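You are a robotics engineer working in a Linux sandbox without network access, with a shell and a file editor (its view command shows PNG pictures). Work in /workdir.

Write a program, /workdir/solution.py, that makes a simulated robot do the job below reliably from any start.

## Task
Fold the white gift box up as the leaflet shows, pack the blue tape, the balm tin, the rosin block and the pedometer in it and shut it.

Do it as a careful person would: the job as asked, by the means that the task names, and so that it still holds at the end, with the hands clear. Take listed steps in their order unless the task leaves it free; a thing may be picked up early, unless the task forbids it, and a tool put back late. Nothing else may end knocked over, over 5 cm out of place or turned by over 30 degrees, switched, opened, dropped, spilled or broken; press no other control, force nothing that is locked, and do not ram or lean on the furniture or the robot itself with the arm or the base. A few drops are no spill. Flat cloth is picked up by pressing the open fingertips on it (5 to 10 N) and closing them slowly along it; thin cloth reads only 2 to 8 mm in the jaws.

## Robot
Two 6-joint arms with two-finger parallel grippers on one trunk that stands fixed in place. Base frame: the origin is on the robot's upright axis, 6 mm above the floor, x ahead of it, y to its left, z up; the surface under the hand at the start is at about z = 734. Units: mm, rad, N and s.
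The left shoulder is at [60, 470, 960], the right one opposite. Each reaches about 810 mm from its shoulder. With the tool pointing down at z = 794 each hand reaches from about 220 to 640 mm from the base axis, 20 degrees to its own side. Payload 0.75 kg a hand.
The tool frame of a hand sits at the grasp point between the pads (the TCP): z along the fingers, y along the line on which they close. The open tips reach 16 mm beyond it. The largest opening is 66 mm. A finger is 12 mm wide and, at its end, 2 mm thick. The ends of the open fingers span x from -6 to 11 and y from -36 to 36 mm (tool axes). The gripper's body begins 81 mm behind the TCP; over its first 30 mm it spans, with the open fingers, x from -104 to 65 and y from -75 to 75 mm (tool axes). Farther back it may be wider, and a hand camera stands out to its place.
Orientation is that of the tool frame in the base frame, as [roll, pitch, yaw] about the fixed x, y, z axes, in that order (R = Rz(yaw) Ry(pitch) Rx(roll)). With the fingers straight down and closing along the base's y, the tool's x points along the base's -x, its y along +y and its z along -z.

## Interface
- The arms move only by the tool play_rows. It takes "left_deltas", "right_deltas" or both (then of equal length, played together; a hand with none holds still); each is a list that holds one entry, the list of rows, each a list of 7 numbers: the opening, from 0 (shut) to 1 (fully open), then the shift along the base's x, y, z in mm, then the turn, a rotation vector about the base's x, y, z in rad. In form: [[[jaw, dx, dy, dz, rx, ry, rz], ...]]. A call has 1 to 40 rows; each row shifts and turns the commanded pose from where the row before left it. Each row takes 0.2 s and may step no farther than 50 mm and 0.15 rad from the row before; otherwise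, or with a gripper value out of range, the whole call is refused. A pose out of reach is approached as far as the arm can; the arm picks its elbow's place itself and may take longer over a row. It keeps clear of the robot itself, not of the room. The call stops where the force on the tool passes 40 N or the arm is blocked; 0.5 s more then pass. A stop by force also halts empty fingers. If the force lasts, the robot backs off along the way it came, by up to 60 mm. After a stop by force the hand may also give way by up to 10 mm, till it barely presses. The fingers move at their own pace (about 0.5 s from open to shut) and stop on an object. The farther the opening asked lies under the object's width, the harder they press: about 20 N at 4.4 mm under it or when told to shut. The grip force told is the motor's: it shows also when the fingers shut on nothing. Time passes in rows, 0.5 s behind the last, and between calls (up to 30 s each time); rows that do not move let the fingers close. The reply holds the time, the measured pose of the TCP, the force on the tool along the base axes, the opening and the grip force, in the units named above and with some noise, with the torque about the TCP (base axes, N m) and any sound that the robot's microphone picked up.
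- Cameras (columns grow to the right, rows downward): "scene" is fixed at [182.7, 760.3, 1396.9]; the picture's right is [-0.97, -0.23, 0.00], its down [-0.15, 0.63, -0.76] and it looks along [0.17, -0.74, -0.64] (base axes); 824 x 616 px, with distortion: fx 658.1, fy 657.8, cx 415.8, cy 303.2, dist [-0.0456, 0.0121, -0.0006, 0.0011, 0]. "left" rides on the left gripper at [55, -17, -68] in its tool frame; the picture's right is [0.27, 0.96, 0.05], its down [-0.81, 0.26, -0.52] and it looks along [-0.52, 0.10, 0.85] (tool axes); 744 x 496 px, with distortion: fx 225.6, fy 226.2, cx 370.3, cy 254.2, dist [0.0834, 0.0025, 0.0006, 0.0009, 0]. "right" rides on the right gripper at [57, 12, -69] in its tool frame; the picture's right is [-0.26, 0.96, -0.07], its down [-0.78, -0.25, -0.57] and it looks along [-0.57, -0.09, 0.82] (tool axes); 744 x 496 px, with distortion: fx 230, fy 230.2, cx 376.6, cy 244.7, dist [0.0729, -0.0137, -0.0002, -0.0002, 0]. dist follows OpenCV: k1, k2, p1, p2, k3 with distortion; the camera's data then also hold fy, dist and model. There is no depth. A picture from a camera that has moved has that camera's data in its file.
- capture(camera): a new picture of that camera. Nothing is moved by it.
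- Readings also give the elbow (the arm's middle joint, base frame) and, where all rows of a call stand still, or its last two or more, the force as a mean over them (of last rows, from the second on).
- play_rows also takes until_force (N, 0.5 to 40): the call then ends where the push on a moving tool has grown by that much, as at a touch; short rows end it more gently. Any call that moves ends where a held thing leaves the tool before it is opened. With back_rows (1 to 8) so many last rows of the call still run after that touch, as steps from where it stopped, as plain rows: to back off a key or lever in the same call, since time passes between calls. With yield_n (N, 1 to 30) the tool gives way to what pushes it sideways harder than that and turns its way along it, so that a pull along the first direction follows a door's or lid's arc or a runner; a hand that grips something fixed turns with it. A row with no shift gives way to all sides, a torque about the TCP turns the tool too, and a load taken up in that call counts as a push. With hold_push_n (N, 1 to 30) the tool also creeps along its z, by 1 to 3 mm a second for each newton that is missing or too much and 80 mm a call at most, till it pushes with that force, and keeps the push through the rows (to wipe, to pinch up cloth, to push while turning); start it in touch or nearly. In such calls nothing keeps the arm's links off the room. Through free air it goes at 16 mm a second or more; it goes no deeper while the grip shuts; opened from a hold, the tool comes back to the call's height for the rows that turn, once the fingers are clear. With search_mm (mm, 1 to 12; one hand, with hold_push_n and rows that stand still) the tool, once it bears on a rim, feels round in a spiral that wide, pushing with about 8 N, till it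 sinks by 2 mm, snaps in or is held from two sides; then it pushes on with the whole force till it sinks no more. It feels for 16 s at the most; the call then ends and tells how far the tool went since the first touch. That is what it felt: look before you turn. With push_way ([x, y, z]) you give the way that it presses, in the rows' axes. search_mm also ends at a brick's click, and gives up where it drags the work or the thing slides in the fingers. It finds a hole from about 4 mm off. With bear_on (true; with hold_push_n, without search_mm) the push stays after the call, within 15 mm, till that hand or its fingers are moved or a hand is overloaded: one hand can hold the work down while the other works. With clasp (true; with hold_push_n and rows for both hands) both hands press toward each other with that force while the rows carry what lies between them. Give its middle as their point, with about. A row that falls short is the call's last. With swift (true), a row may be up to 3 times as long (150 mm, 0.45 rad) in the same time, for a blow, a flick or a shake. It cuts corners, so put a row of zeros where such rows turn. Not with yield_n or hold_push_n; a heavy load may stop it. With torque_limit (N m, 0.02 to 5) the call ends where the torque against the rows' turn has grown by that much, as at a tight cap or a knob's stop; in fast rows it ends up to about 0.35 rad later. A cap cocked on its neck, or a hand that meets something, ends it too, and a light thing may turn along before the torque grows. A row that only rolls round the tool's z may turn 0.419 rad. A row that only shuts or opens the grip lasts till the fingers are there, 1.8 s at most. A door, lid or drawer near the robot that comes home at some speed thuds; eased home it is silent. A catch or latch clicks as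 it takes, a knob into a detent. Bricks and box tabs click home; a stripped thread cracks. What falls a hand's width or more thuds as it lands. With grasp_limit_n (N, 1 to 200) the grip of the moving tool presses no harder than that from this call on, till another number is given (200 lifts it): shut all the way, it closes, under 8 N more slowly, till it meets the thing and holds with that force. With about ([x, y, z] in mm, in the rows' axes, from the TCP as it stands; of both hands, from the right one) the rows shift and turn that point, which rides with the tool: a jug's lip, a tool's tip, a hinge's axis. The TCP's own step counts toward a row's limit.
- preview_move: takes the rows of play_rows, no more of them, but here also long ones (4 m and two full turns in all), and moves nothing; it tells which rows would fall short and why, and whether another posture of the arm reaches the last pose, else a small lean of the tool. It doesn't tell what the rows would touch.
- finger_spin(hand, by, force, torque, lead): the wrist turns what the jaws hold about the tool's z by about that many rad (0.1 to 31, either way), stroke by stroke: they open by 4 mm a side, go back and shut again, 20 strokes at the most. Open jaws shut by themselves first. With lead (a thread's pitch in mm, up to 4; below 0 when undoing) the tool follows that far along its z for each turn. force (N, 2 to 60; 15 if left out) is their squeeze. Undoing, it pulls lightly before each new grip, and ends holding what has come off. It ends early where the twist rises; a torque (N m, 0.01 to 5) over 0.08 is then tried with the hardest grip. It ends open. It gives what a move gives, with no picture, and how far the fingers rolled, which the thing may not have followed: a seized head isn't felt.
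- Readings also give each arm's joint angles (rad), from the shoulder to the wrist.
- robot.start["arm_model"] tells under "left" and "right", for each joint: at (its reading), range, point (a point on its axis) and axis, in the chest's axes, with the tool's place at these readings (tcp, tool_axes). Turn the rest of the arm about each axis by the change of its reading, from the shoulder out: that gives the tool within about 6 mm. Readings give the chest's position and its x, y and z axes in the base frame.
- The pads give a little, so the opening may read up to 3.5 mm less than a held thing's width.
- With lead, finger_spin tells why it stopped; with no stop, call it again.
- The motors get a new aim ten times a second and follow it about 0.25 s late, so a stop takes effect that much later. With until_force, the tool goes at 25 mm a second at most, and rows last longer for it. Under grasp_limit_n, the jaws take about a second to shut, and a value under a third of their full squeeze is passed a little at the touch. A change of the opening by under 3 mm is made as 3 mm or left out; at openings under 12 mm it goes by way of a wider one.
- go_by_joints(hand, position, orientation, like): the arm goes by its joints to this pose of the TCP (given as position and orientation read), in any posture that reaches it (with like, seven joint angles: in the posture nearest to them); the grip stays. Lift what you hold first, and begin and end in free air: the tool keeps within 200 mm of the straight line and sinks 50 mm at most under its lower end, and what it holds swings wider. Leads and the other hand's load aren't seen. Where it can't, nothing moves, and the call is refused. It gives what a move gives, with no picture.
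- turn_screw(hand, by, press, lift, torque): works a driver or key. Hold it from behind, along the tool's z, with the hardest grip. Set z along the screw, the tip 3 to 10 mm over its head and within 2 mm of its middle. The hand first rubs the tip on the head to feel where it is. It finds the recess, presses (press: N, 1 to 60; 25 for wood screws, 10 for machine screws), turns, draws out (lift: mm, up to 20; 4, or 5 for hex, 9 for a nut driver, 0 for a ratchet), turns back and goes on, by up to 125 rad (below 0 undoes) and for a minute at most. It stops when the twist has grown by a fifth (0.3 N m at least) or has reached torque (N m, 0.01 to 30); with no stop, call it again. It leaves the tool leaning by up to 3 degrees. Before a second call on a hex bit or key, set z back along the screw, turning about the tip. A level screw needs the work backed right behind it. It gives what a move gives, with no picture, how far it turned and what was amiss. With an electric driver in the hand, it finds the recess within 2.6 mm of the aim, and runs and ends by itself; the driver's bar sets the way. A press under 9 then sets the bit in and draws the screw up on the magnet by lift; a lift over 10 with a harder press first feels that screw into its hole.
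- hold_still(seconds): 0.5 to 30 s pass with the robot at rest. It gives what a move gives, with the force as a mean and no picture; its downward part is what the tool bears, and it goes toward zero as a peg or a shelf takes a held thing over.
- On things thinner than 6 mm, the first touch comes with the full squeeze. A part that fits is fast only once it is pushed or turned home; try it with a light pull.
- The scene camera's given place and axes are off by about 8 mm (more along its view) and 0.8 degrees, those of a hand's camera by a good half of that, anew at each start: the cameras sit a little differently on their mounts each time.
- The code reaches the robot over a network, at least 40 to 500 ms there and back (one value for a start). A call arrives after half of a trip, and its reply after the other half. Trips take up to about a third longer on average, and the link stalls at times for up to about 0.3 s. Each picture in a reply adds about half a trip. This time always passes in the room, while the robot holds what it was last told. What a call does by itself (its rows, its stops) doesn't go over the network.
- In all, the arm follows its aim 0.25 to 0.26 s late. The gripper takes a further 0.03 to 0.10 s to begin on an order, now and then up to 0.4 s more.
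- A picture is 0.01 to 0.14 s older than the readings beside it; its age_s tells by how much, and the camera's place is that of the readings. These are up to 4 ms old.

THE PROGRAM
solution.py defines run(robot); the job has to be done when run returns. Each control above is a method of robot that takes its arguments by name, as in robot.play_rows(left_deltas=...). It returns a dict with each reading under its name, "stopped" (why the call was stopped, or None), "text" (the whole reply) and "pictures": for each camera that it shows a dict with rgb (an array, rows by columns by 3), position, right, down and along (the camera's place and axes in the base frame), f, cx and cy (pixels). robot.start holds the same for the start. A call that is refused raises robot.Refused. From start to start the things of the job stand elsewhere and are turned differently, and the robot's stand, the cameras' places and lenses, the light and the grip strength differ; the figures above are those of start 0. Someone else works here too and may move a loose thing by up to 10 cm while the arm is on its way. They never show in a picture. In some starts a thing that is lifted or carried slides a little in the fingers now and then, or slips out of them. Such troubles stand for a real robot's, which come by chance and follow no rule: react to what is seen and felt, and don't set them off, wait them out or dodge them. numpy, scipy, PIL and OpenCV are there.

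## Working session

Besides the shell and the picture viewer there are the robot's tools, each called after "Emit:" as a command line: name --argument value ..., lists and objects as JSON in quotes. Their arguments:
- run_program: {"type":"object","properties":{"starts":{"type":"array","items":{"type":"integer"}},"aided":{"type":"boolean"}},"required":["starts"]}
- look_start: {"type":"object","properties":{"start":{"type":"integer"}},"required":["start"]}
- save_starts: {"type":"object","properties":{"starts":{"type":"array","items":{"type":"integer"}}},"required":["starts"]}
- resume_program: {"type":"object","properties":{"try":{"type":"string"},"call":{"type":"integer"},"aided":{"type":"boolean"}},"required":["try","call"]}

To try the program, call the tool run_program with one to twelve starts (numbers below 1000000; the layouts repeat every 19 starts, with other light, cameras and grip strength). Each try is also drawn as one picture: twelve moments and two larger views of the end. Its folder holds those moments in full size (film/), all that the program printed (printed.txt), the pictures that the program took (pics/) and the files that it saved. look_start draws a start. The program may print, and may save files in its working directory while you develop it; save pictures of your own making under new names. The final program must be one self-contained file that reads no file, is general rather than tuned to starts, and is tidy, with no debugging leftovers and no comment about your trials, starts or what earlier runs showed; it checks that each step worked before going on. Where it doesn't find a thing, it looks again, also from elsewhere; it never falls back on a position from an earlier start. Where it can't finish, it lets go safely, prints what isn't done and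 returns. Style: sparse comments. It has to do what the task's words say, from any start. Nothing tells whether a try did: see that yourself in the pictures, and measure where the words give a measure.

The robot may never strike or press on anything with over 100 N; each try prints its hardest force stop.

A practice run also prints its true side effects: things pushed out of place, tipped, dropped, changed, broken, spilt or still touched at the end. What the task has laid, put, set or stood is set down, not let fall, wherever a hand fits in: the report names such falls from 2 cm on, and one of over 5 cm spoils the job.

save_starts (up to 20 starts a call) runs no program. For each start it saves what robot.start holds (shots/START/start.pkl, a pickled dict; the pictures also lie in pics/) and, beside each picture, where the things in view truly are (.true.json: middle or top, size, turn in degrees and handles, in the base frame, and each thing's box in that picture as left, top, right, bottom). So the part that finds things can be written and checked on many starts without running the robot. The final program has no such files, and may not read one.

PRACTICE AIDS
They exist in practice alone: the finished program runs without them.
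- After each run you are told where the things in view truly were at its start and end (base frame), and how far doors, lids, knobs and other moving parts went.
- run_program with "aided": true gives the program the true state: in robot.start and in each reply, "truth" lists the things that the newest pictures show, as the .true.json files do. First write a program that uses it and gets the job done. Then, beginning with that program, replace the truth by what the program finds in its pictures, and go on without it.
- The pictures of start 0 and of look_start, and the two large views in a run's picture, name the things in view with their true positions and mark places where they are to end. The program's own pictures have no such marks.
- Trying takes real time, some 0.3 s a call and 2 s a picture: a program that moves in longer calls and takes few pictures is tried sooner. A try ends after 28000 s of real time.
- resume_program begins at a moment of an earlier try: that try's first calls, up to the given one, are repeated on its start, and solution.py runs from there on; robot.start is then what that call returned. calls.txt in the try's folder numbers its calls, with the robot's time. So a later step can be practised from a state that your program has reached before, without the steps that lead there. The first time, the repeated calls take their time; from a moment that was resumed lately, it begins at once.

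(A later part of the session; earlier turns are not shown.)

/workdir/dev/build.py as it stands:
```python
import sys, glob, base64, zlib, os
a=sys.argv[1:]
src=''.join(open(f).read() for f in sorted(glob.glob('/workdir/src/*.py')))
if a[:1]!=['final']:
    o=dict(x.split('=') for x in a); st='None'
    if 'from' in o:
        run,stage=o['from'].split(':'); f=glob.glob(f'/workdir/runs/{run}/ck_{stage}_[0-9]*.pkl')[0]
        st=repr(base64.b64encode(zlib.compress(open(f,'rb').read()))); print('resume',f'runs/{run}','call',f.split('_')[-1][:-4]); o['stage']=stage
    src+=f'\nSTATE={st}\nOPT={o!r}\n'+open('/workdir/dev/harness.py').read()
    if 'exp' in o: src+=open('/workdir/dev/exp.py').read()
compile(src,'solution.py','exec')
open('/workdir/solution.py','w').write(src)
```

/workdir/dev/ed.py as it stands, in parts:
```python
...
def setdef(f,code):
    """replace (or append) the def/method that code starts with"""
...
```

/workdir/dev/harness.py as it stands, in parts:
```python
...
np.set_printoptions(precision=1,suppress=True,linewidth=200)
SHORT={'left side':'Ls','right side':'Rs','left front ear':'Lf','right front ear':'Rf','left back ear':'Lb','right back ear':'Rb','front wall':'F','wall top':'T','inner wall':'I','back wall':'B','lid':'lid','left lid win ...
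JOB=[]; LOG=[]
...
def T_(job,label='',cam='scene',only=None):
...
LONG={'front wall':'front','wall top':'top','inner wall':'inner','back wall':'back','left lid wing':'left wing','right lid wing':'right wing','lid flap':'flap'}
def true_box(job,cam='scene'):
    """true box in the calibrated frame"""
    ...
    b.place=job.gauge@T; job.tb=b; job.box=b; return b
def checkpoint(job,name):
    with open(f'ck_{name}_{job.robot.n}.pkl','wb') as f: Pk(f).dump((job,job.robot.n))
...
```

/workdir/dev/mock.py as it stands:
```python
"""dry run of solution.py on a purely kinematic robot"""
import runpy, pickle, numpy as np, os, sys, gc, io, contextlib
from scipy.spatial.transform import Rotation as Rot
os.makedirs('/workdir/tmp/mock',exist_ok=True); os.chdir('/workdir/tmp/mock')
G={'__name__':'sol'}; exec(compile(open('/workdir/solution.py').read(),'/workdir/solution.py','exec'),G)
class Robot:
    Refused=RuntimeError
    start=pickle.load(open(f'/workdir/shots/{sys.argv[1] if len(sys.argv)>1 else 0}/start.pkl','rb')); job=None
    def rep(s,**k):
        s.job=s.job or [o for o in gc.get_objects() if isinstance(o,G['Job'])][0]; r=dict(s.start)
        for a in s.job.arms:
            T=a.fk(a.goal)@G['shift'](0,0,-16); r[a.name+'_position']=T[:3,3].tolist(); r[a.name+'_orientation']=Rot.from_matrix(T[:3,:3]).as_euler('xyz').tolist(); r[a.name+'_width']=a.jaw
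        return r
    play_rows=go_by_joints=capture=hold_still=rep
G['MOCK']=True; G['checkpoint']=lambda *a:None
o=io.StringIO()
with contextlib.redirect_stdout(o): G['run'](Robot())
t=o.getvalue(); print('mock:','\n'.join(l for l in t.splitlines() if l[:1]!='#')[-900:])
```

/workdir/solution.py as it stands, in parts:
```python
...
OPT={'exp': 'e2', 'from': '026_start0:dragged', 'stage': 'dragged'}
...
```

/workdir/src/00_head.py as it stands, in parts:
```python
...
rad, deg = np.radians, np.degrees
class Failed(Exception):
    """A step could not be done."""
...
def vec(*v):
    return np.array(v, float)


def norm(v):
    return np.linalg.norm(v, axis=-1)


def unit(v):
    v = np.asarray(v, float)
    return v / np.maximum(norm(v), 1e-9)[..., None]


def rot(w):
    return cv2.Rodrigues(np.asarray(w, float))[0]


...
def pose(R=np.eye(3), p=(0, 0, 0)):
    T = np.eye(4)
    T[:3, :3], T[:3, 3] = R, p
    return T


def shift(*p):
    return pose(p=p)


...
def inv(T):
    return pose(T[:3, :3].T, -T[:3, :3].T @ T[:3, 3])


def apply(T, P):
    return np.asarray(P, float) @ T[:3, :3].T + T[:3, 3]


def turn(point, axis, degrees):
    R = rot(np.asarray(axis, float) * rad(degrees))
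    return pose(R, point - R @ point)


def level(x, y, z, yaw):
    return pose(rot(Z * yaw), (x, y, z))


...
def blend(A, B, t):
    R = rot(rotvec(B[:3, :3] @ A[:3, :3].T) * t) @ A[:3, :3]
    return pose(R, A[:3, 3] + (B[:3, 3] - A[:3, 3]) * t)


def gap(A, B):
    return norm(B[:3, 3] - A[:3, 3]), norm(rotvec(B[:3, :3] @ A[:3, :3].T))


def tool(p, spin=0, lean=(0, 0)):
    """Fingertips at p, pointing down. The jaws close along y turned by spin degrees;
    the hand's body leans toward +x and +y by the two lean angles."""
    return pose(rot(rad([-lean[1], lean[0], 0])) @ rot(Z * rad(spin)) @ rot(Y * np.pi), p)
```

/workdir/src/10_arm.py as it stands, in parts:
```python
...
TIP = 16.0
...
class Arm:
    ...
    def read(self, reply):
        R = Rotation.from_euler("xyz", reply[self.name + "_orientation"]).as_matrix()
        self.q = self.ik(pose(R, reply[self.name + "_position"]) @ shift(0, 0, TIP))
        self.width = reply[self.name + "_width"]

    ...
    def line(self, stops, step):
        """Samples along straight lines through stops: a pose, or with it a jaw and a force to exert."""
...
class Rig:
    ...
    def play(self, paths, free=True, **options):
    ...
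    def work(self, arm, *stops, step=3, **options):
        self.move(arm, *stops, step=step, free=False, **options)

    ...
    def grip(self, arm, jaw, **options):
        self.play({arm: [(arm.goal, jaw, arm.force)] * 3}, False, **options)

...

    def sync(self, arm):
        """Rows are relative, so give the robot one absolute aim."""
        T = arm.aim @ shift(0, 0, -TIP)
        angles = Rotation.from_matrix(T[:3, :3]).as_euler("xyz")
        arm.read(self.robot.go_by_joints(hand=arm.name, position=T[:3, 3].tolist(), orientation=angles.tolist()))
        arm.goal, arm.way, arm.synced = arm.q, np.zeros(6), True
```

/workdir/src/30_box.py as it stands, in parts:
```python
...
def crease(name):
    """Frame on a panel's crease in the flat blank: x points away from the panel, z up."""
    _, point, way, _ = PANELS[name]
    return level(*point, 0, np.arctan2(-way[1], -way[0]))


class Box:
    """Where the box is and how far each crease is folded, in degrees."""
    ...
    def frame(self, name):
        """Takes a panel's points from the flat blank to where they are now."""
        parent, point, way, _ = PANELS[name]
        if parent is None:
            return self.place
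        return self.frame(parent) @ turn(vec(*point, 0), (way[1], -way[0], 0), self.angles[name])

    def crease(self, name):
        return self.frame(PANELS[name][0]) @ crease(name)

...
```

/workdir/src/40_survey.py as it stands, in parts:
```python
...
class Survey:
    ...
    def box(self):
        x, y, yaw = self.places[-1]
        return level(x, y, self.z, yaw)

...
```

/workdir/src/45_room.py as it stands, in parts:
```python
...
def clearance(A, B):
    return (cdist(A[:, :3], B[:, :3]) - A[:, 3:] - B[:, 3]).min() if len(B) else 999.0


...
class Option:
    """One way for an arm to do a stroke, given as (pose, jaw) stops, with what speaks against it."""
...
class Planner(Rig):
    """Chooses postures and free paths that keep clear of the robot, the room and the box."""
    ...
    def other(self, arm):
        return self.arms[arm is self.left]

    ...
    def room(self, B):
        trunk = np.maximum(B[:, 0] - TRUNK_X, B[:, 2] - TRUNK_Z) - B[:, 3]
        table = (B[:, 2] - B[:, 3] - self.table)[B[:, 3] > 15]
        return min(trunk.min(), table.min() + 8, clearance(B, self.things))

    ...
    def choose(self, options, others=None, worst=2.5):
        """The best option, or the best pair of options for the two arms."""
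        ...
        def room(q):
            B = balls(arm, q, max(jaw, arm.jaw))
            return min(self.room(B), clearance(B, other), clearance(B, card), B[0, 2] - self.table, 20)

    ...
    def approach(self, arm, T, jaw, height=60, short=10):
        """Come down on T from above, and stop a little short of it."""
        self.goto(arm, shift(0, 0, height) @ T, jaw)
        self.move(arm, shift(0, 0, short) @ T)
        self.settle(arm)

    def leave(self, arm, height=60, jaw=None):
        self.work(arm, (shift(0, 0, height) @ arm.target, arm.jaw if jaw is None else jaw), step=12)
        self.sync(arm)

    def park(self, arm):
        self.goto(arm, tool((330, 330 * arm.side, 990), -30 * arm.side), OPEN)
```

```bash
cd /workdir
cp dev/exp.py dev/exp_old2.py
cat > dev/exp.py <<'EOF'

def leaning(arm,p,spin,lean,swing=0):
    """tool at p, leaning toward the shoulder turned by swing"""
    d=arm.shoulder-p; a=np.arctan2(d[1],d[0])
    return level(*p,a+rad(swing))@tool((0,0,0),180+spin-swing,(lean,0))
def holds(j,arm,spots):
    o=[]
    for (x,y),spin,(lean,sw) in product(spots,(-135,-90,-45,0,45,90,135),[(0,0)]+list(product((20,35,50),(-50,0,50)))):
        T=leaning(arm,apply(j.box.place,(x,y,1.5)),spin,lean,sw); c=np.tanh(T[2,:2]*-8)*(6,2)
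        o.append(Option(arm,[(T@shift(*-c,0),0)],(lean/120)**2+(spin/900)**2,at=(x,y,spin,lean,sw)))
    return o
def hold(j,o,F=20):
    T,jaw=o.stops[0]; j.approach(o.arm,T,jaw,60); j.work(o.arm,T,(T,jaw,-Z*F))
def pad(C,x,z,along,out,spin,w,side=0):
    return C@turn(vec(x,along,z),Y,-out)@turn(vec(x,along,z),X,-side)@tool((x+w/2,along,z),spin)
def edge(r,t): return -r*np.cos(rad(t))-1.5*np.sin(rad(t)),r*np.sin(rad(t))-1.5*np.cos(rad(t))
def lever(j,arm,name,G=5,to=32):
    b=true_box(j); s=1 if name[0]=='r' else -1; opp=('left side','right side')[s<0]; th=b.angles[opp]
    C=b.crease(name)@pose(rot(Z*np.pi)); inw=C[:3,0]; e=vec(*edge(48.1,th))-(163,0); r=norm(e); t0=deg(np.arctan2(e[1]+1.5,-e[0]))
    o=[Option(arm,[(pad(C,*edge(r,t),al*-s,6,sp,66),66) for t in (t0,t0+to/2,t0+to)],0,al=al*-s,sp=sp) for al in (0,) for sp in (90,-90)]
    w,h=j.choose(o,holds(j,j.other(arm),[(s*119,0)])); print(j.cost,w.al,w.sp,h.at)
    hold(j,h); T_(j,'held'); C=true_box(j).crease(name)@pose(rot(Z*np.pi))
    P=lambda x,z,wd=66: pad(C,x,z,w.al,6,w.sp,wd)
    T=P(e[0]-4,-1.5); j.approach(arm,T,66); j.work(arm,T,(T,66,-Z*4)); T=P(e[0],-1.5,58)
    j.work(arm,(T,30,-Z*3+inw*5),step=30,grasp_limit_n=G); j.grip(arm,30); T_(j,'pre',arm.name)
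    for ts in ((1,3,6),(10,15,20),(26,to),(25,18)):
        j.work(arm,*[(P(*(edge(r,t+t0)-vec(0,e[1]+1.5)),58),30,inw*5+Z*2) for t in ts],step=3); o=T_(j,ts[-1],arm.name)
        if 0<arm.width<32 and 'MOCK' not in globals(): break
    j.work(arm,(shift(*(-inw*8))@arm.target,66),grasp_limit_n=200); j.leave(arm,40); j.leave(h.arm); T_(j,'rest',arm.name)
def fold_side(j,arm,name,to=165):
    b=true_box(j); s=1 if name[0]=='r' else -1; th=b.angles[name]; C=b.crease(name); inw=C[:3,0]
    def P(t,al,sp,side,back=0):
        x,z=edge(48.1,t); out=np.interp(t,(0,60,90),(12,12,0))
        if t<=90: dz=min(z+1,10); return pad(C,x+dz*np.tan(rad(out))-back,z-dz,al,out,sp,50,side)
        return pad(C,*edge(38.1,t),al,0,sp,50,side)
    o=[Option(arm,[(P(t,al*-s,sp,side*-s),50) for t in (th,60,100,150)],(al/150)**2+(side/100)**2,k=(al*-s,sp,side*-s)) for al in (0,25) for sp in (90,-90) for side in (0,15,30)]
    w,h=j.choose(o,holds(j,j.other(arm),product((0,-20*s),(-20,-40)))); print(j.cost,w.k,h.at)
    j.park(arm); hold(j,h); C=true_box(j).crease(name)
    j.approach(arm,P(th,*w.k,6),50); j.work(arm,P(th,*w.k,6))
    for ts in ((th,25,35,45),(60,75,90),(105,120,135),(145,152),(160,)):
        j.work(arm,*[(P(t,*w.k),50,(inw*max(np.sin(rad(t)),t<90)+Z*np.cos(rad(t))*0.6)*6) for t in ts]); T_(j,ts[-1],arm.name)
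    j.work(arm,*[P(t,*w.k) for t in (140,120,100,80,70)],step=6); j.leave(arm); j.leave(h.arm); T_(j,'rest',arm.name)
def e3(j):
    L,R=j.arms
    lever(j,L,'left side'); j.park(L); lever(j,L,'right side'); checkpoint(j,'levered')
    fold_side(j,L,'left side'); checkpoint(j,'side1'); fold_side(j,L,'right side'); checkpoint(j,'side2')
EOF
python3 dev/build.py exp=e3 from=026_start0:dragged && time python3 dev/mock.py
```

```text
resume runs/026_start0 call 67
mock: 1.5443147132920414 0 90 (-119, 0, -45, 20, 0)
1.2166675972024203 0 90 (119, 0, -90, 35, 0)
0.585854706551526 (25, -90, 30) (0, -40, -45, 20, 0)
0.5302940656536694 (-25, -90, -30) (-20, -40, 45, 20, 0)
real	0m1.296s
user	0m1.129s
sys	0m0.191s
```

```bash
cd /workdir; cat >> dev/harness.py <<'EOF'
def why(j,*os):
    s=f'cost {j.cost:.2f}'
    for o in os:
        m=np.minimum(o.q-o.arm.limits[:,0],o.arm.limits[:,1]-o.q).min(0)
        s+=f' | {o.arm.name[0]} j{m.argmin()} {m.min():.2f} q3 {abs(o.q[:,3]).max():.1f} room {j.room(o.balls):.0f} {getattr(o,"k",getattr(o,"at",""))}'
    if len(os)>1: s+=f' | apart {clearance(os[0].balls,os[1].balls):.0f}'
    print(s)
EOF
sed -i 's/print(j.cost,w.al,w.sp,h.at)/why(j,w,h)/; s/print(j.cost,w.k,h.at)/why(j,w,h)/' dev/exp.py; python3 dev/build.py exp=e3 from=026_start0:dragged && python3 dev/mock.py
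```

```text
resume runs/026_start0 call 67
mock: cost 1.54 | l j1 -0.01 q3 0.1 room 89  | r j1 0.06 q3 0.0 room 12 (-119, 0, -45, 20, 0) | apart 43
cost 1.22 | l j4 0.44 q3 0.1 room 19  | r j1 -0.01 q3 0.0 room 45 (119, 0, -90, 35, 0) | apart 60
cost 0.59 | l j5 0.16 q3 1.7 room 24 (25, -90, 30) | r j1 0.15 q3 0.0 room 71 (0, -40, -45, 20, 0) | apart 20
cost 0.53 | l j1 0.06 q3 0.8 room 55 (-25, -90, -30) | r j1 0.17 q3 0.0 room 71 (-20, -40, 45, 20, 0) | apart 19
```

```bash
cd /workdir; cat tmp/tops.py
```

```text
import sys; sys.path.insert(0,'dev'); from lib import *; from util import truth
o=[]; c=4.
for s in range(19):
    st=start(s); xs,ys=np.meshgrid(np.arange(1000,0,-c),np.arange(800,-700,-c),indexing='ij'); T=truth(s); z=T['white gift box']['centre'][2]
    v=View(st['pictures']['scene']); uv=v.project(apply(inv(camera_pose(st['pictures']['scene'])),np.stack([xs,ys,xs*0+z],-1))).astype(np.float32)
    im=cv2.remap(st['pictures']['scene']['rgb'][...,::-1].copy(),uv[...,0],uv[...,1],1)
    px=lambda x,y:(int((800-y)/c),int((1000-x)/c))
    for y in (470,-470): cv2.circle(im,px(60,y),int(590/c),(0,255,255),1)
    cv2.line(im,px(180,800),px(180,-700),(0,0,255),1); cv2.circle(im,px(350,100),3,(255,0,0),-1)
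    cv2.putText(im,str(s),(3,18),0,0.7,(0,0,255),2); o.append(im)
    print(s,[(k,t.get('centre'),t.get('yaw'),t.get('size')) for k,t in T.items() if not k.startswith('white') and k not in('blue tape','balm tin','rosin block','pedometer','gift goods tray')],T.get('gift goods tray',{}).get('yaw'))
o.append(o[0]*0); cv2.imwrite('tmp/a.png',np.vstack([np.hstack(o[i:i+4]) for i in range(0,20,4)]))
```

```bash
cd /workdir; sed -i 's/^    print(s,.*$//' tmp/tops.py; python3 tmp/tops.py
```

```text
(no output)
```

View /workdir/tmp/a.png

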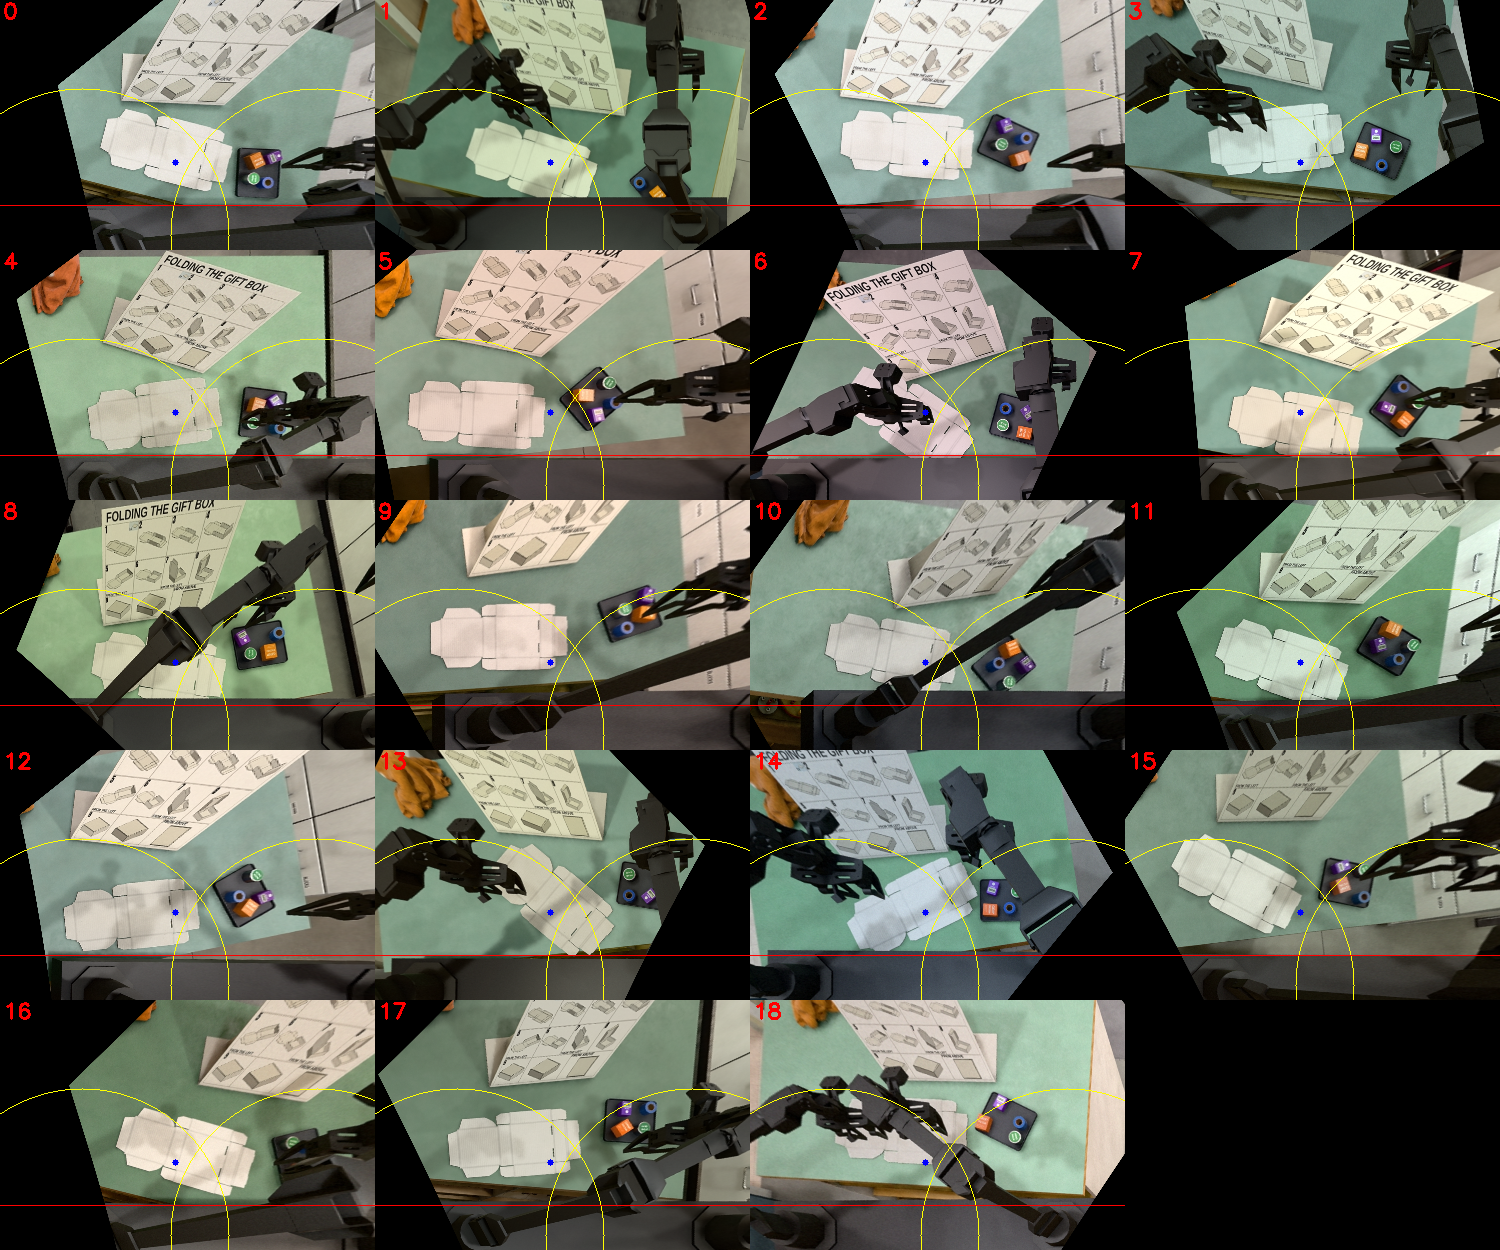

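```bash
cd /workdir; dev/p <<'EOF'
setdef('dev/exp.py','''
def drag2(j,x,y,yaw,F=7):
    L,R=j.arms; b=true_box(j); D=level(x,y,b.place[2,3],rad(yaw))@inv(b.place); o=[]
    for arm,spots in ((L,[(0,160),(0,220)]),(R,[(0,-160),(-40,-110)])):
        o.append(holds(j,arm,spots))
        for k in o[-1]: T=k.stops[0][0]; k.stops.append((pose(T[:3,:3],apply(D,T[:3,3])),0))
    pair=j.choose(*o); why(j,*pair)
    for k in pair: hold(j,k,F)
    n=max(gap(k.stops[0][0],k.stops[1][0])[0] for k in pair)//5+1
    j.play({k.arm:k.arm.line([(blend(k.stops[0][0],k.stops[1][0],t),0,-Z*F+0.45*F*unit(k.stops[1][0][:3,3]-k.stops[0][0][:3,3])) for t in np.arange(n+1)/n],8) for k in pair},False)
    T_(j,'drag')
    for k in pair: j.work(k.arm,k.arm.target); j.leave(k.arm)
    j.box.place=D@b.place; true_box(j)

def e3(j):
    L,R=j.arms; drag2(j,360,100,-5); checkpoint(j,'placed'); j.park(L)
    lever(j,L,'left side'); j.park(L); lever(j,L,'right side'); checkpoint(j,'levered')
    fold_side(j,L,'left side'); checkpoint(j,'side1'); fold_side(j,L,'right side'); checkpoint(j,'side2')
''')
EOF
python3 dev/build.py exp=e3 from=026_start0:dragged && python3 dev/mock.py
```

```text
resume runs/026_start0 call 67
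mock: cost 0.00 | l j4 0.48 q3 0.0 room 89 (0, 160, 0, 0, 0) | r j1 0.33 q3 0.0 room 85 (0, -160, 0, 0, 0) | apart 134
cost 0.14 | l j1 0.13 q3 0.1 room 89  | r j1 0.15 q3 0.7 room 17 (-119, 0, 0, 35, 50) | apart 38
File "e3:915 > lever:891 > choose:652 Failed('there is no room for the hands')
```

```bash
cd /workdir; dev/p <<'EOF'
sub('dev/harness.py',"def checkpoint(","""_choose=Planner.choose
def choose(j,*a,**k):
    r=_choose(j,*a,worst=999)
    if j.cost>(0 if 'MOCK' in globals() else 0.8): why(j,*(r if isinstance(r,tuple) else (r,)))
    if j.cost>k.get('worst',2.5): raise Failed('no room')
    return r
Planner.choose=choose
def checkpoint(""")
EOF
sed -i 's/; why(j,w,h)//; s/; why(j,\*pair)//' dev/exp.py; python3 dev/build.py exp=e3 from=026_start0:dragged && python3 dev/mock.py
```

```text
resume runs/026_start0 call 67
mock: cost 0.14 | l j1 0.13 q3 0.1 room 89  | r j1 0.15 q3 0.7 room 17 (-119, 0, 0, 35, 50) | apart 38
cost 3.21 | l j5 0.28 q3 0.1 room -7  | r j1 -0.01 q3 0.0 room 45 (119, 0, -90, 35, 0) | apart 56
File "e3:922 > lever:898 > choose:847 Failed('no room')
```

```bash
cd /workdir; dev/p <<'EOF'
sub('dev/exp.py',"drag2(j,360,100,-5)","drag2(j,385,95,8)","lever(j,L,'left side'); j.park(L); lever(j,L,'right side')","lever(j,L,'left side'); lever(j,R,'right side')",
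"[(pad(C,*edge(r,t),al*-s,6,sp,66),66) for t in (t0,t0+to/2,t0+to)],0,al=al*-s,sp=sp) for al in (0,) for sp in (90,-90)]","[(pad(C,*edge(r,t),0,6,sp,66,sd),66) for t in (t0,t0+to/2,t0+to)],(sd/60)**2,al=0,sp=sp,k=sd) for sd in ((0,-15,15) if th>8 else (0,)) for sp in (90,-90)]",
"pad(C,x,z,w.al,6,w.sp,wd)","pad(C,x,z,w.al,6,w.sp,wd,w.k)",
"fold_side(j,L,'left side')","fold_side(j,R,'left side')",
"product((0,-20*s),(-20,-40))","product((0,-20*s),(-20*s,-40*s))",
"(P(t,al*-s,sp,side*-s),50)","(P(t,-al,sp,-side),50)","k=(al*-s,sp,side*-s)","k=(-al,sp,-side)","    j.park(arm); hold(j,h)","    hold(j,h)","checkpoint(j,'placed'); j.park(L)","checkpoint(j,'placed')")
EOF
python3 dev/build.py exp=e3 from=026_start0:dragged && python3 dev/mock.py
```

```text
resume runs/026_start0 call 67
mock: cost 0.14 | l j1 0.11 q3 0.1 room 89 0 | r j1 0.18 q3 0.4 room 26 (-119, 0, 0, 20, 50) | apart 50
cost 5.77 | r j2 -0.22 q3 0.1 room 18 0 | l j1 0.24 q3 0.4 room 73 (119, 0, 0, 20, -50) | apart 76
File "e3:922 > lever:898 > choose:847 Failed('no room')
```

```bash
cd /workdir; dev/p <<'EOF'
sub('dev/exp.py',"j.leave(arm,40); j.leave(h.arm); T_","j.leave(arm,40); j.leave(h.arm); j.box.angles[name]=12; T_","j.leave(arm); j.leave(h.arm); T_","j.leave(arm); j.leave(h.arm); j.box.angles[name]=82; T_","(0,-15,15) if","(0,-15,15,-25,25) if","for side in (0,15,30)","for side in (0,15,30,40)")
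EOF
python3 dev/build.py exp=e3 from=026_start0:dragged && python3 dev/mock.py
```

```text
resume runs/026_start0 call 67
mock: cost 0.14 | l j1 0.11 q3 0.1 room 89 0 | r j1 0.18 q3 0.4 room 26 (-119, 0, 0, 20, 50) | apart 50
cost 0.09 | r j1 0.24 q3 0.1 room 23 -15 | l j1 0.24 q3 0.4 room 73 (119, 0, 0, 20, -50) | apart 74
cost 0.34 | r j4 0.10 q3 0.5 room 12 (0, 90, -30) | l j4 0.44 q3 0.5 room 73 (0, 40, 0, 20, -50) | apart 15
cost 0.14 | l j1 0.17 q3 0.4 room 72 (0, 90, -15) | r j1 0.16 q3 0.7 room 45 (-20, -40, -135, 35, 50) | apart 15
```

Emit:
resume_program --try "runs/026_start0" --call 67 --aided true

```text
start 0: the program ran to its end; ended at 270 s after 48 calls; force stops 0; side effects: none; picture: runs/028_start0/film.png
truly, at the start (base frame, mm): white gift box middle [390.0, 57.0, 735.0], turned -14.0 degrees; blue tape middle [272.0, -260.0, 748.0], turned 16.0 degrees; white gift box inside top [391.0, 58.0, 737.0], turned -14.0 degrees; balm tin middle [288.0, -204.0, 748.0], turned -5.0 degrees; rosin block middle [359.0, -218.0, 748.0], turned 115.0 degrees; pedometer middle [374.0, -292.0, 747.0], turned 23.0 degrees; white gift box left front ear middle [261.0, -28.0, 735.0], turned to -0.0 degrees (shut 90.0, open 0.0); white gift box front wall middle [364.0, -51.0, 735.0], turned to -0.0 degrees (shut 90.0, open 0.0); white gift box left side middle [288.0, 81.0, 735.0], turned to 0.0 degrees (shut 90.0, open 0.0); white gift box wall top middle [358.0, -78.0, 735.0], turned to -0.0 degrees (shut 90.0, open 0.0); white gift box inner wall middle [352.0, -104.0, 735.0], turned to 0.0 degrees (shut 90.0, open 0.0); gift goods tray middle [313.0, -247.0, 739.0], turned -92.0 degrees; white gift box right front ear middle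 [467.0, -77.0, 735.0], turned to -0.0 degrees (shut 90.0, open 0.0); white gift box left back ear middle [314.0, 188.0, 735.0], turned to 0.0 degrees (shut 90.0, open 0.0); white gift box right side middle [493.0, 32.0, 735.0], turned to 0.0 degrees (shut 90.0, open 0.0); white gift box back wall middle [416.0, 164.0, 735.0], turned to -0.0 degrees (shut 90.0, open 0.0)
truly, at the end (base frame, mm): white gift box middle [398.0, 95.0, 735.0], turned 2.0 degrees; blue tape middle [272.0, -260.0, 748.0], turned 16.0 degrees; white gift box inside top [398.0, 97.0, 737.0], turned 2.0 degrees; balm tin middle [288.0, -204.0, 748.0], turned -5.0 degrees; rosin block middle [359.0, -218.0, 748.0], turned 115.0 degrees; pedometer middle [374.0, -292.0, 747.0], turned 23.0 degrees; white gift box left side middle [292.0, 92.0, 736.0], turned to 2.1 degrees (shut 90.0, open 0.0); white gift box right side middle [503.0, 98.0, 735.0], turned to 0.7 degrees (shut 90.0, open 0.0); white gift box left back ear middle [289.0, 203.0, 736.0], turned to 0.6 degrees (shut 90.0, open 0.0); white gift box left front ear middle [295.0, -20.0, 736.0], turned to 0.2 degrees (shut 90.0, open 0.0); white gift box right back ear middle [500.0, 208.0, 735.0], turned to -0.0 degrees (shut 90.0, open 0.0); white gift box back wall middle [395.0, 206.0, 735.0], turned to -0.0 degrees (shut 90.0, open 0.0); white gift box right front ear middle [506.0, -14.0, 735.0], turned to -0.0 degrees (shut 90.0, open 0.0); white gift box front wall middle [401.0, -15.0, 735.0], turned to 0.0 degrees (shut 90.0, open 0.0); gift box leaflet middle [690.0, 104.0, 866.0], turned -92.0 degrees; white gift box wall top middle [402.0, -43.0, 735.0], turned to -0.1 degrees (shut 90.0, open 0.0)
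truly, parts that move: white gift box left front ear turns from 90 (shut) to 0 (open) degrees: -0 at the start, -0 to 0.2 on the way, 0.2 at the end; white gift box front wall turns from 90 (shut) to 0 (open) degrees: -0 at the start, -0 to -0 on the way, 0 at the end; white gift box left side turns from 90 (shut) to 0 (open) degrees: 0 at the start, -0.1 to 16.7 on the way, 2.1 at the end; white gift box wall top turns from 90 (shut) to 0 (open) degrees: -0 at the start, -0.1 to -0 on the way, -0.1 at the end; white gift box inner wall turns from 90 (shut) to 0 (open) degrees: 0 at the start, 0 to 0 on the way, 0 at the end; white gift box right front ear turns from 90 (shut) to 0 (open) degrees: -0 at the start, -0 to -0 on the way, -0 at the end; white gift box left back ear turns from 90 (shut) to 0 (open) degrees: 0 at the start, 0 to 0.6 on the way, 0.6 at the end; white gift box right side turns from 90 (shut) to 0 (open) degrees: 0 at the start, 0 to 4.5 on the way, 0.7 at the end
#77 drag:  B(404,105,735,0,0) l(-62,137,1.3)e(-4,1,-0)w0g14F(-0,-0,-9)14 r(64,-156,0.9)e(-4,2,-1)w0g16F(5,-1,-6)23
cost 1.00 | l j1 0.00 q3 0.1 room 89 0 | r j1 0.19 q3 0.0 room 21 (-119, 0, -45, 20, 0) | apart 43
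#90 held:  B(403,100,735,0,0) l(-37,151,62.9)e(-0,-0,0)w0g15F(0,1,-0)9 r(-117,0,3.1)e(-3,-4,-0)w0g16F(1,4,-23)32
#100 pre:  B(402,100,735,0,0) l(101,2,1.1)e(0,2,-0)w58g5F(-5,0,-2)25
#102 6: Ls=7 B=2 B(401,101,745,1,7) l(100,3,27.7)e(0,3,4)w57g4F(-3,-3,-2)10
#104 20: Ls=13 Rs=3 B=3 B(396,101,768,1,19) l(90,3,79.5)e(1,3,6)w55g4F(-3,-2,-3)34
#106 32: Ls=17 Rs=4 B=4 B(389,101,787,1,30) l(71,4,121.5)e(2,4,8)w55g4F(-4,-2,-4)32
#108 18: Ls=13 Rs=4 B=4 B(396,101,764,1,18) l(93,4,73.3)e(2,4,6)w49g4F(-6,-1,-2)15
#114 rest: Ls=2 B(398,95,735,2,0) l(99,1,107.3)e(-0,-0,0)w66g0F(0,-0,-0)6
cost 5.77 | r j2 -0.22 q3 0.1 room 24 0 | l j1 0.18 q3 0.4 room 73 (119, 0, 0, 20, -50) | apart 59
File "e3:922 > lever:898 > choose:847 Failed('no room')
```

```bash
cd /workdir; dev/p <<'EOF'
sub('dev/exp.py',"[(s*119,0)]","[(s*89,0)]","G=5,to=32","G=5,to=36","((1,3,6),(10,15,20),(26,to),(25,18))","((1,3,6,10,15,20,26,to),(25,18))","drag2(j,385,95,8)","drag2(j,380,95,9,11)","hold(j,h); T_(j,'held');","hold(j,h);","; T_(j,'pre',arm.name)","")
EOF
python3 dev/build.py exp=e3 from=028_start0:placed && python3 dev/mock.py
```

```text
resume runs/028_start0 call 84
mock: cost 0.06 | l j1 0.13 q3 0.1 room 89 0 | r j1 0.24 q3 0.0 room 21 (-89, 0, 0, 20, 0) | apart 51
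cost 0.06 | r j1 0.25 q3 0.1 room 19 -15 | l j1 0.21 q3 0.0 room 89 (89, 0, 0, 0, 0) | apart 25
cost 0.53 | r j4 0.09 q3 0.5 room 8 (0, 90, -30) | l j4 0.43 q3 0.5 room 73 (0, 40, 0, 20, -50) | apart 15
cost 0.14 | l j1 0.20 q3 0.4 room 72 (0, 90, -15) | r j1 0.17 q3 0.7 room 45 (-20, -40, -135, 35, 50) | apart 15
```

Emit:
resume_program --try "runs/028_start0" --call 84 --aided true

```text
start 0: the program ran to its end; ended at 400 s after 87 calls; force stops 0; side effects: none; picture: runs/029_start0/film.png
truly, at the start (base frame, mm): white gift box middle [390.0, 57.0, 735.0], turned -14.0 degrees; blue tape middle [272.0, -260.0, 748.0], turned 16.0 degrees; white gift box inside top [391.0, 58.0, 737.0], turned -14.0 degrees; balm tin middle [288.0, -204.0, 748.0], turned -5.0 degrees; rosin block middle [359.0, -218.0, 748.0], turned 115.0 degrees; pedometer middle [374.0, -292.0, 747.0], turned 23.0 degrees; white gift box left front ear middle [261.0, -28.0, 735.0], turned to -0.0 degrees (shut 90.0, open 0.0); white gift box front wall middle [364.0, -51.0, 735.0], turned to -0.0 degrees (shut 90.0, open 0.0); white gift box left side middle [288.0, 81.0, 735.0], turned to 0.0 degrees (shut 90.0, open 0.0); white gift box wall top middle [358.0, -78.0, 735.0], turned to -0.0 degrees (shut 90.0, open 0.0); white gift box inner wall middle [352.0, -104.0, 735.0], turned to 0.0 degrees (shut 90.0, open 0.0); gift goods tray middle [313.0, -247.0, 739.0], turned -92.0 degrees; white gift box right front ear middle [467.0, -77.0, 735.0], turned to -0.0 degrees (shut 90.0, open 0.0); white gift box left back ear middle [314.0, 188.0, 735.0], turned to 0.0 degrees (shut 90.0, open 0.0); white gift box right side middle [493.0, 32.0, 735.0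], turned to 0.0 degrees (shut 90.0, open 0.0); white gift box back wall middle [416.0, 164.0, 735.0], turned to -0.0 degrees (shut 90.0, open 0.0)
truly, at the end (base frame, mm): white gift box middle [386.0, 102.0, 735.0], turned 6.0 degrees; blue tape middle [272.0, -260.0, 748.0], turned 16.0 degrees; white gift box inside top [386.0, 104.0, 737.0], turned 6.0 degrees; balm tin middle [288.0, -204.0, 748.0], turned -5.0 degrees; rosin block middle [359.0, -218.0, 748.0], turned 115.0 degrees; pedometer middle [374.0, -292.0, 747.0], turned 23.0 degrees; white gift box left side middle [302.0, 93.0, 759.0], turned to 83.5 degrees (shut 90.0, open 0.0); white gift box back wall middle [374.0, 212.0, 735.0], turned to -0.0 degrees (shut 90.0, open 0.0); white gift box left back ear middle [285.0, 201.0, 758.0], turned to -11.0 degrees (shut 90.0, open 0.0); white gift box right side middle [491.0, 113.0, 739.0], turned to 8.8 degrees (shut 90.0, open 0.0); white gift box left front ear middle [308.0, -19.0, 758.0], turned to -10.9 degrees (shut 90.0, open 0.0); white gift box right back ear middle [479.0, 223.0, 739.0], turned to 0.4 degrees (shut 90.0, open 0.0); white gift box front wall middle [398.0, -8.0, 735.0], turned to 0.2 degrees (shut 90.0, open 0.0); white gift box wall top middle [400.0, -36.0, 735.0], turned to -0.1 degrees (shut 90.0, open 0.0); white gift box lid middle [363.0, 317.0, 735.0], turned to -0.0 degrees (shut 90.0, open 0.0); white gift box right front ear middle [502.0, 1.0, 739.0], turned to 0.0 degrees (shut 90.0, open 0.0)
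truly, parts that move: white gift box left front ear turns from 90 (shut) to 0 (open) degrees: -0 at the start, -27.5 to -0 on the way, -10.9 at the end; white gift box front wall turns from 90 (shut) to 0 (open) degrees: -0 at the start, -0 to 4.3 on the way, 0.2 at the end; white gift box left side turns from 90 (shut) to 0 (open) degrees: 0 at the start, 0 to 146.4 on the way, 83.5 at the end; white gift box wall top turns from 90 (shut) to 0 (open) degrees: -0 at the start, -0.1 to -0 on the way, -0.1 at the end; white gift box inner wall turns from 90 (shut) to 0 (open) degrees: 0 at the start, 0 to 0.1 on the way, 0.1 at the end; white gift box right front ear turns from 90 (shut) to 0 (open) degrees: -0 at the start, -0 to -0 on the way, 0 at the end; white gift box left back ear turns from 90 (shut) to 0 (open) degrees: 0 at the start, -27.5 to 0.7 on the way, -11 at the end; white gift box right side turns from 90 (shut) to 0 (open) degrees: 0 at the start, 0 to 35.6 on the way, 8.8 at the end
#94 drag:  B(400,103,735,4,0) l(-51,156,1.4)e(-5,5,-0)w0g14F(-2,-2,-13)15 r(6,-164,0.7)e(-4,1,-1)w0g16F(5,-2,-10)25
#115 36: Ls=38 Rs=7 B=12 F=4 B(380,97,785,5,38) l(62,3,135.2)e(0,3,9)w37g4F(-4,-3,-5)32
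#117 18: Ls=20 Rs=4 F=4 B=5 B(392,98,763,5,20) l(97,4,76.7)e(6,4,10)w32g4F(-6,-4,-6)19
#123 rest: Ls=13 B(395,95,735,5,0) l(99,0,106.5)e(0,-0,0)w66g0F(0,-0,-0)15
#140 36: Rs=36 Ls=37 B=11 F=4 B(410,97,783,5,36) r(-50,5,129.7)e(5,5,6)w30g1F(4,-1,-0)28
#146 rest: Rs=9 Ls=20 B(388,99,735,6,0) r(-61,1,163.8)e(-0,0,-0)w66g0F(0,0,-0)12
#158 45: Ls=47 Rs=9 B(388,99,735,6,0) r(-88,6,32.8)e(2,6,5)w51g2F(2,-6,5)13
#160 90: Ls=92 Rs=9 B(388,99,735,6,0) r(-56,5,42.4)e(2,5,4)w51g2F(3,-4,1)22
#162 135: Ls=134 Rs=9 B(388,99,735,6,0) r(-31,4,32.4)e(-0,4,4)w51g1F(4,-1,-3)22
#164 152: Ls=142 Lb=-16 Rs=9 Lf=-16 B(388,100,735,6,0) r(-27,4,28.6)e(-3,4,9)w51g2F(4,-2,-7)25
#166 160: Ls=146 Lb=-28 Rs=9 Lf=-28 B(388,100,735,6,0) r(-25,5,26.2)e(-4,5,12)w52g3F(6,2,-11)28
File "e3:923 > fold_side:919 > leave:692 > sync:305 > g:799 > call:68 > _answer:54 Refused('it found no way there; nothing moved')
```

```bash
cd /workdir; dev/p <<'EOF'
setdef('src/10_arm.py','''
    def sync(self, arm):
        """Rows are relative, so give the robot one absolute aim. It refuses close to the other hand."""
        T = arm.aim @ shift(0, 0, -TIP)
        angles = Rotation.from_matrix(T[:3, :3]).as_euler("xyz")
        try:
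            arm.read(self.robot.go_by_joints(hand=arm.name, position=T[:3, 3].tolist(), orientation=angles.tolist()))
            arm.goal, arm.way, arm.synced = arm.q, np.zeros(6), True
        except self.robot.Refused:
            arm.synced = False
''')
setdef('dev/exp.py','''
def postures(leans=(20,35,50)):
    return [(sp,l,sw) for sp,(l,sw) in product((-135,-90,-45,0,45,90,135),[(0,0)]+list(product(leans,(-50,0,50))))]

def ears(j,arm,names,to=158):
    b=true_box(j)
    def path(name,k,ts):
        C=j.box.crease(name)
        return [(leaning(arm,apply(C,(-40*np.cos(t)-12*np.sin(t),0,40*np.sin(t)-12*np.cos(t)))*(1,1,0)+C[:3,1]*np.sign(C[2,1])*22*(1,1,0)+Z*(j.table+47),*k)@shift(0,0,18),0) for t in rad(ts)]
    for name in names:
        o=[Option(arm,path(name,k,(-25,30,90,to)),(k[1]/90)**2+(k[0]/900)**2,k=k) for k in postures((15,28))]
        w,h=j.choose(o,holds(j,j.other(arm),[(0,50 if 'front' in name else -50)])); hold(j,h,12); true_box(j)
        p=path(name,w.k,np.linspace(j.box.angles[name]-15,to,14)); j.approach(arm,p[0][0],0,45,0); j.work(arm,*p,step=5); T_(j,name)
        j.work(arm,*p[:6:-1],step=8); j.leave(arm); j.leave(h.arm); j.box.angles[name]=88; T_(j,'rest')

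def lift(j,arm,name,r,spots,to,G=4):
    C=true_box(j).crease(name); inw=C[:3,0]
    o=[Option(arm,[(pad(C,*edge(r,t),0,6+t*0.4,sp,66),66) for t in (0,to/2,to)],k=sp) for sp in (90,-90)]
    w,h=j.choose(o,holds(j,j.other(arm),spots)); hold(j,h); C=true_box(j).crease(name)
    P=lambda t,back=0,wd=58: pad(C@shift(-back,0,0),*edge(r,t),0,6+t*0.4,w.k,wd)
    T=P(0,4,66); j.approach(arm,T,66); j.work(arm,T,(T,66,-Z*4))
    j.work(arm,(P(0),30,-Z*3+inw*4),step=30,grasp_limit_n=G); j.grip(arm,30)
    j.work(arm,*[(P(t),30,inw*4+Z*2) for t in np.linspace(1,to,9)],step=3); T_(j,name,arm.name)
    j.work(arm,*[(P(t),30,inw*4) for t in (to*0.75,to*0.5)],step=5)
    j.work(arm,(shift(*(-inw*8))@arm.target,66),grasp_limit_n=200); j.leave(arm,40); j.leave(h.arm); j.box.angles[name]=to*0.45; T_(j,'rest')

def roll(j,arm):
    b=true_box(j); th=b.angles['front']
    def P(t,k,deep=35):
        u=max(t-90,0); m=Box(inv(crease('front'))); m.angles.update(front=min(t,90),top=u/2,inner=u/2)
        x,_,z=apply(m.frame('inner'),(0,-141.5-deep,-2.5)); lam=np.interp(t,(0,90,150,180,225,270),(45,45,38,28,6,0)); w=max(0,(x+2)/np.cos(rad(lam)))*(u>0)
        return j.box.crease('front')@turn(vec(x,0,z),Y,-lam)@turn(vec(x,0,z),X,-k[1])@tool((x-w/2,0,z),k[0]),w
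    o=[Option(arm,[P(t,k) for t in (th-8,60,90,120,150,180,225,270)],(k[1]/70)**2,k=k) for k in product((90,-90),(0,-12,12,-24,24))]
    w,h=j.choose(o,holds(j,j.other(arm),[(0,0),(0,30),(0,60)])); hold(j,h); true_box(j)
    j.approach(arm,P(th-8,w.k,58)[0],0,60,0)
    for ts in ((th-8,40,55,70,80,90),(110,130,150),(165,180),(195,210),(225,240),(250,260,270)):
        j.work(arm,*[P(t,w.k) for t in ts]); T_(j,ts[-1],arm.name)
    j.grip(arm,0); T_(j,'squeeze',arm.name); j.grip(arm,30); j.leave(arm,70); j.leave(h.arm); T_(j,'rest')

def e3(j):
    L,R=j.arms
    steps=dict(side1=lambda:fold_side(j,R,'left side'),side2=lambda:fold_side(j,L,'right side'),ears1=lambda:ears(j,R,('left front ear','right front ear')),
      front=lambda:lift(j,R,'front',100.7,[(0,0),(0,30)],50),rolled=lambda:roll(j,R))
    ks=list(steps)
    for k in ks[ks.index(OPT['stage'])+1 if OPT['stage'] in ks else 0:]: steps[k](); checkpoint(j,k)
''')
sub('dev/exp.py',"((th,25,35,45),(60,75,90),(105,120,135),(145,152),(160,))","((th,25,35,45,60,75,90),(105,120,135,145,152,160))")
EOF
python3 dev/build.py exp=e3 from=029_start0:levered && python3 dev/mock.py
```

```text
resume runs/029_start0 call 146
mock: cost 0.43 | r j4 0.08 q3 0.5 room 12 (0, 90, -30) | l j4 0.45 q3 0.5 room 73 (0, 40, 0, 20, -50) | apart 14
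cost 0.14 | l j1 0.18 q3 0.4 room 72 (-25, 90, -15) | r j1 0.17 q3 0.8 room 40 (-20, -40, 45, 35, -50) | apart 25
cost 0.03 | r j1 0.32 q3 0.0 room 19 (-45, 15, 0) | l j1 0.46 q3 0.0 room 89 (0, 50, 45, 0, 0) | apart 18
cost 0.12 | r j1 0.17 q3 0.0 room 79 (0, 28, 0) | l j4 0.44 q3 0.5 room 73 (0, 50, 0, 20, -50) | apart 16
cost 0.53 | r j1 0.05 q3 1.3 room 42 (-90, 0) | l j4 0.42 q3 0.6 room 73 (0, 60, 0, 20, -50) | apart 31
```

Emit:
resume_program --try "runs/029_start0" --call 146 --aided true

```text
start 0: the program ran to its end; ended at 468 s after 50 calls; force stops 1, the hardest at 40 N; side effects: lifter box left front ear is still touched; picture: runs/030_start0/film.png
truly, at the start (base frame, mm): white gift box middle [390.0, 57.0, 735.0], turned -14.0 degrees; blue tape middle [272.0, -260.0, 748.0], turned 16.0 degrees; white gift box inside top [391.0, 58.0, 737.0], turned -14.0 degrees; balm tin middle [288.0, -204.0, 748.0], turned -5.0 degrees; rosin block middle [359.0, -218.0, 748.0], turned 115.0 degrees; pedometer middle [374.0, -292.0, 747.0], turned 23.0 degrees; white gift box left front ear middle [261.0, -28.0, 735.0], turned to -0.0 degrees (shut 90.0, open 0.0); white gift box front wall middle [364.0, -51.0, 735.0], turned to -0.0 degrees (shut 90.0, open 0.0); white gift box left side middle [288.0, 81.0, 735.0], turned to 0.0 degrees (shut 90.0, open 0.0); white gift box wall top middle [358.0, -78.0, 735.0], turned to -0.0 degrees (shut 90.0, open 0.0); white gift box inner wall middle [352.0, -104.0, 735.0], turned to 0.0 degrees (shut 90.0, open 0.0); gift goods tray middle [313.0, -247.0, 739.0], turned -92.0 degrees; white gift box right front ear middle [467.0, -77.0, 735.0], turned to -0.0 degrees (shut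 90.0, open 0.0); white gift box left back ear middle [314.0, 188.0, 735.0], turned to 0.0 degrees (shut 90.0, open 0.0); white gift box right side middle [493.0, 32.0, 735.0], turned to 0.0 degrees (shut 90.0, open 0.0); white gift box back wall middle [416.0, 164.0, 735.0], turned to -0.0 degrees (shut 90.0, open 0.0)
truly, at the end (base frame, mm): white gift box middle [394.0, 107.0, 735.0], turned 13.0 degrees; blue tape middle [272.0, -260.0, 748.0], turned 16.0 degrees; white gift box inside top [394.0, 109.0, 737.0], turned 13.0 degrees; balm tin middle [288.0, -204.0, 748.0], turned -5.0 degrees; rosin block middle [359.0, -218.0, 748.0], turned 115.0 degrees; pedometer middle [374.0, -292.0, 747.0], turned 23.0 degrees; white gift box left front ear middle [348.0, -18.0, 758.0], turned to 11.4 degrees (shut 90.0, open 0.0); white gift box back wall middle [369.0, 215.0, 735.0], turned to 0.0 degrees (shut 90.0, open 0.0); white gift box left side middle [318.0, 90.0, 759.0], turned to 97.6 degrees (shut 90.0, open 0.0); white gift box left back ear middle [289.0, 196.0, 759.0], turned to -10.2 degrees (shut 90.0, open 0.0); white gift box front wall middle [419.0, -1.0, 735.0], turned to 0.1 degrees (shut 90.0, open 0.0); white gift box wall top middle [425.0, -27.0, 735.0], turned to 1.2 degrees (shut 90.0, open 0.0); white gift box right side middle [478.0, 127.0, 759.0], turned to 79.0 degrees (shut 90.0, open 0.0); white gift box inner wall middle [431.0, -53.0, 736.0], turned to 1.3 degrees (shut 90.0, open 0.0); white gift box right back ear middle [456.0, 235.0, 758.0], turned to -6.1 degrees (shut 90.0, open 0.0); white gift box lid middle [346.0, 318.0, 735.0], turned to -0.1 degrees (shut 90.0, open 0.0)
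truly, parts that move: white gift box left front ear turns from 90 (shut) to 0 (open) degrees: -0 at the start, -23.9 to 11.4 on the way, 11.4 at the end; white gift box front wall turns from 90 (shut) to 0 (open) degrees: -0 at the start, -0 to 4.3 on the way, 0.1 at the end; white gift box left side turns from 90 (shut) to 0 (open) degrees: 0 at the start, 0 to 145.3 on the way, 97.6 at the end; white gift box wall top turns from 90 (shut) to 0 (open) degrees: -0 at the start, -0.1 to 1.2 on the way, 1.2 at the end; white gift box inner wall turns from 90 (shut) to 0 (open) degrees: 0 at the start, 0 to 1.3 on the way, 1.3 at the end; white gift box right front ear turns from 90 (shut) to 0 (open) degrees: -0 at the start, -18.2 to -0 on the way, -6.1 at the end; white gift box left back ear turns from 90 (shut) to 0 (open) degrees: 0 at the start, -23.9 to 0.7 on the way, -10.2 at the end; white gift box right side turns from 90 (shut) to 0 (open) degrees: 0 at the start, 0 to 143 on the way, 79 at the end
#156 90: Ls=92 Rs=9 B(388,99,735,6,0) r(-56,6,42.4)e(2,6,4)w51g2F(4,-5,1)23
#158 160: Ls=145 Lb=-24 Rs=9 Lf=-24 B(388,100,735,6,0) r(-26,6,26.7)e(-5,6,12)w52g4F(7,0,-11)28
#164 rest: Ls=79 Lb=-10 Rs=9 Lf=-10 B(386,102,735,6,0) r(-73,0,98.6)e(0,0,1)w50g0F(0,1,-1)9
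#180 90: Rs=93 Ls=79 Lb=-10 B(383,102,735,7,0) l(54,29,39.2)e(-4,4,1)w52g2F(-3,-3,-5)20
#182 160: Rs=143 Ls=79 Rb=-18 Rf=-18 Lb=-10 B(383,102,735,8,0) l(28,27,23.3)e(7,2,9)w51g1F(-3,-9,-15)19
#188 rest: Ls=79 Rs=79 Lf=-10 Rb=-6 Rf=-6 Lb=-10 B(380,97,735,7,0) l(74,26,98.2)e(0,-0,-0)w50g0F(-0,0,0)7
   [ 196 stopped in row 31 (right hand): the force on the tool passed its limit at 40 N (the readings are from after the stop); the commanded pose is now the m ]
File "e3:928 > <lambda>:925 > ears:957 > work:280 > move:277 > play:271 Failed('a move was cut short (stopped in row 31 (right hand): the force on the t
```

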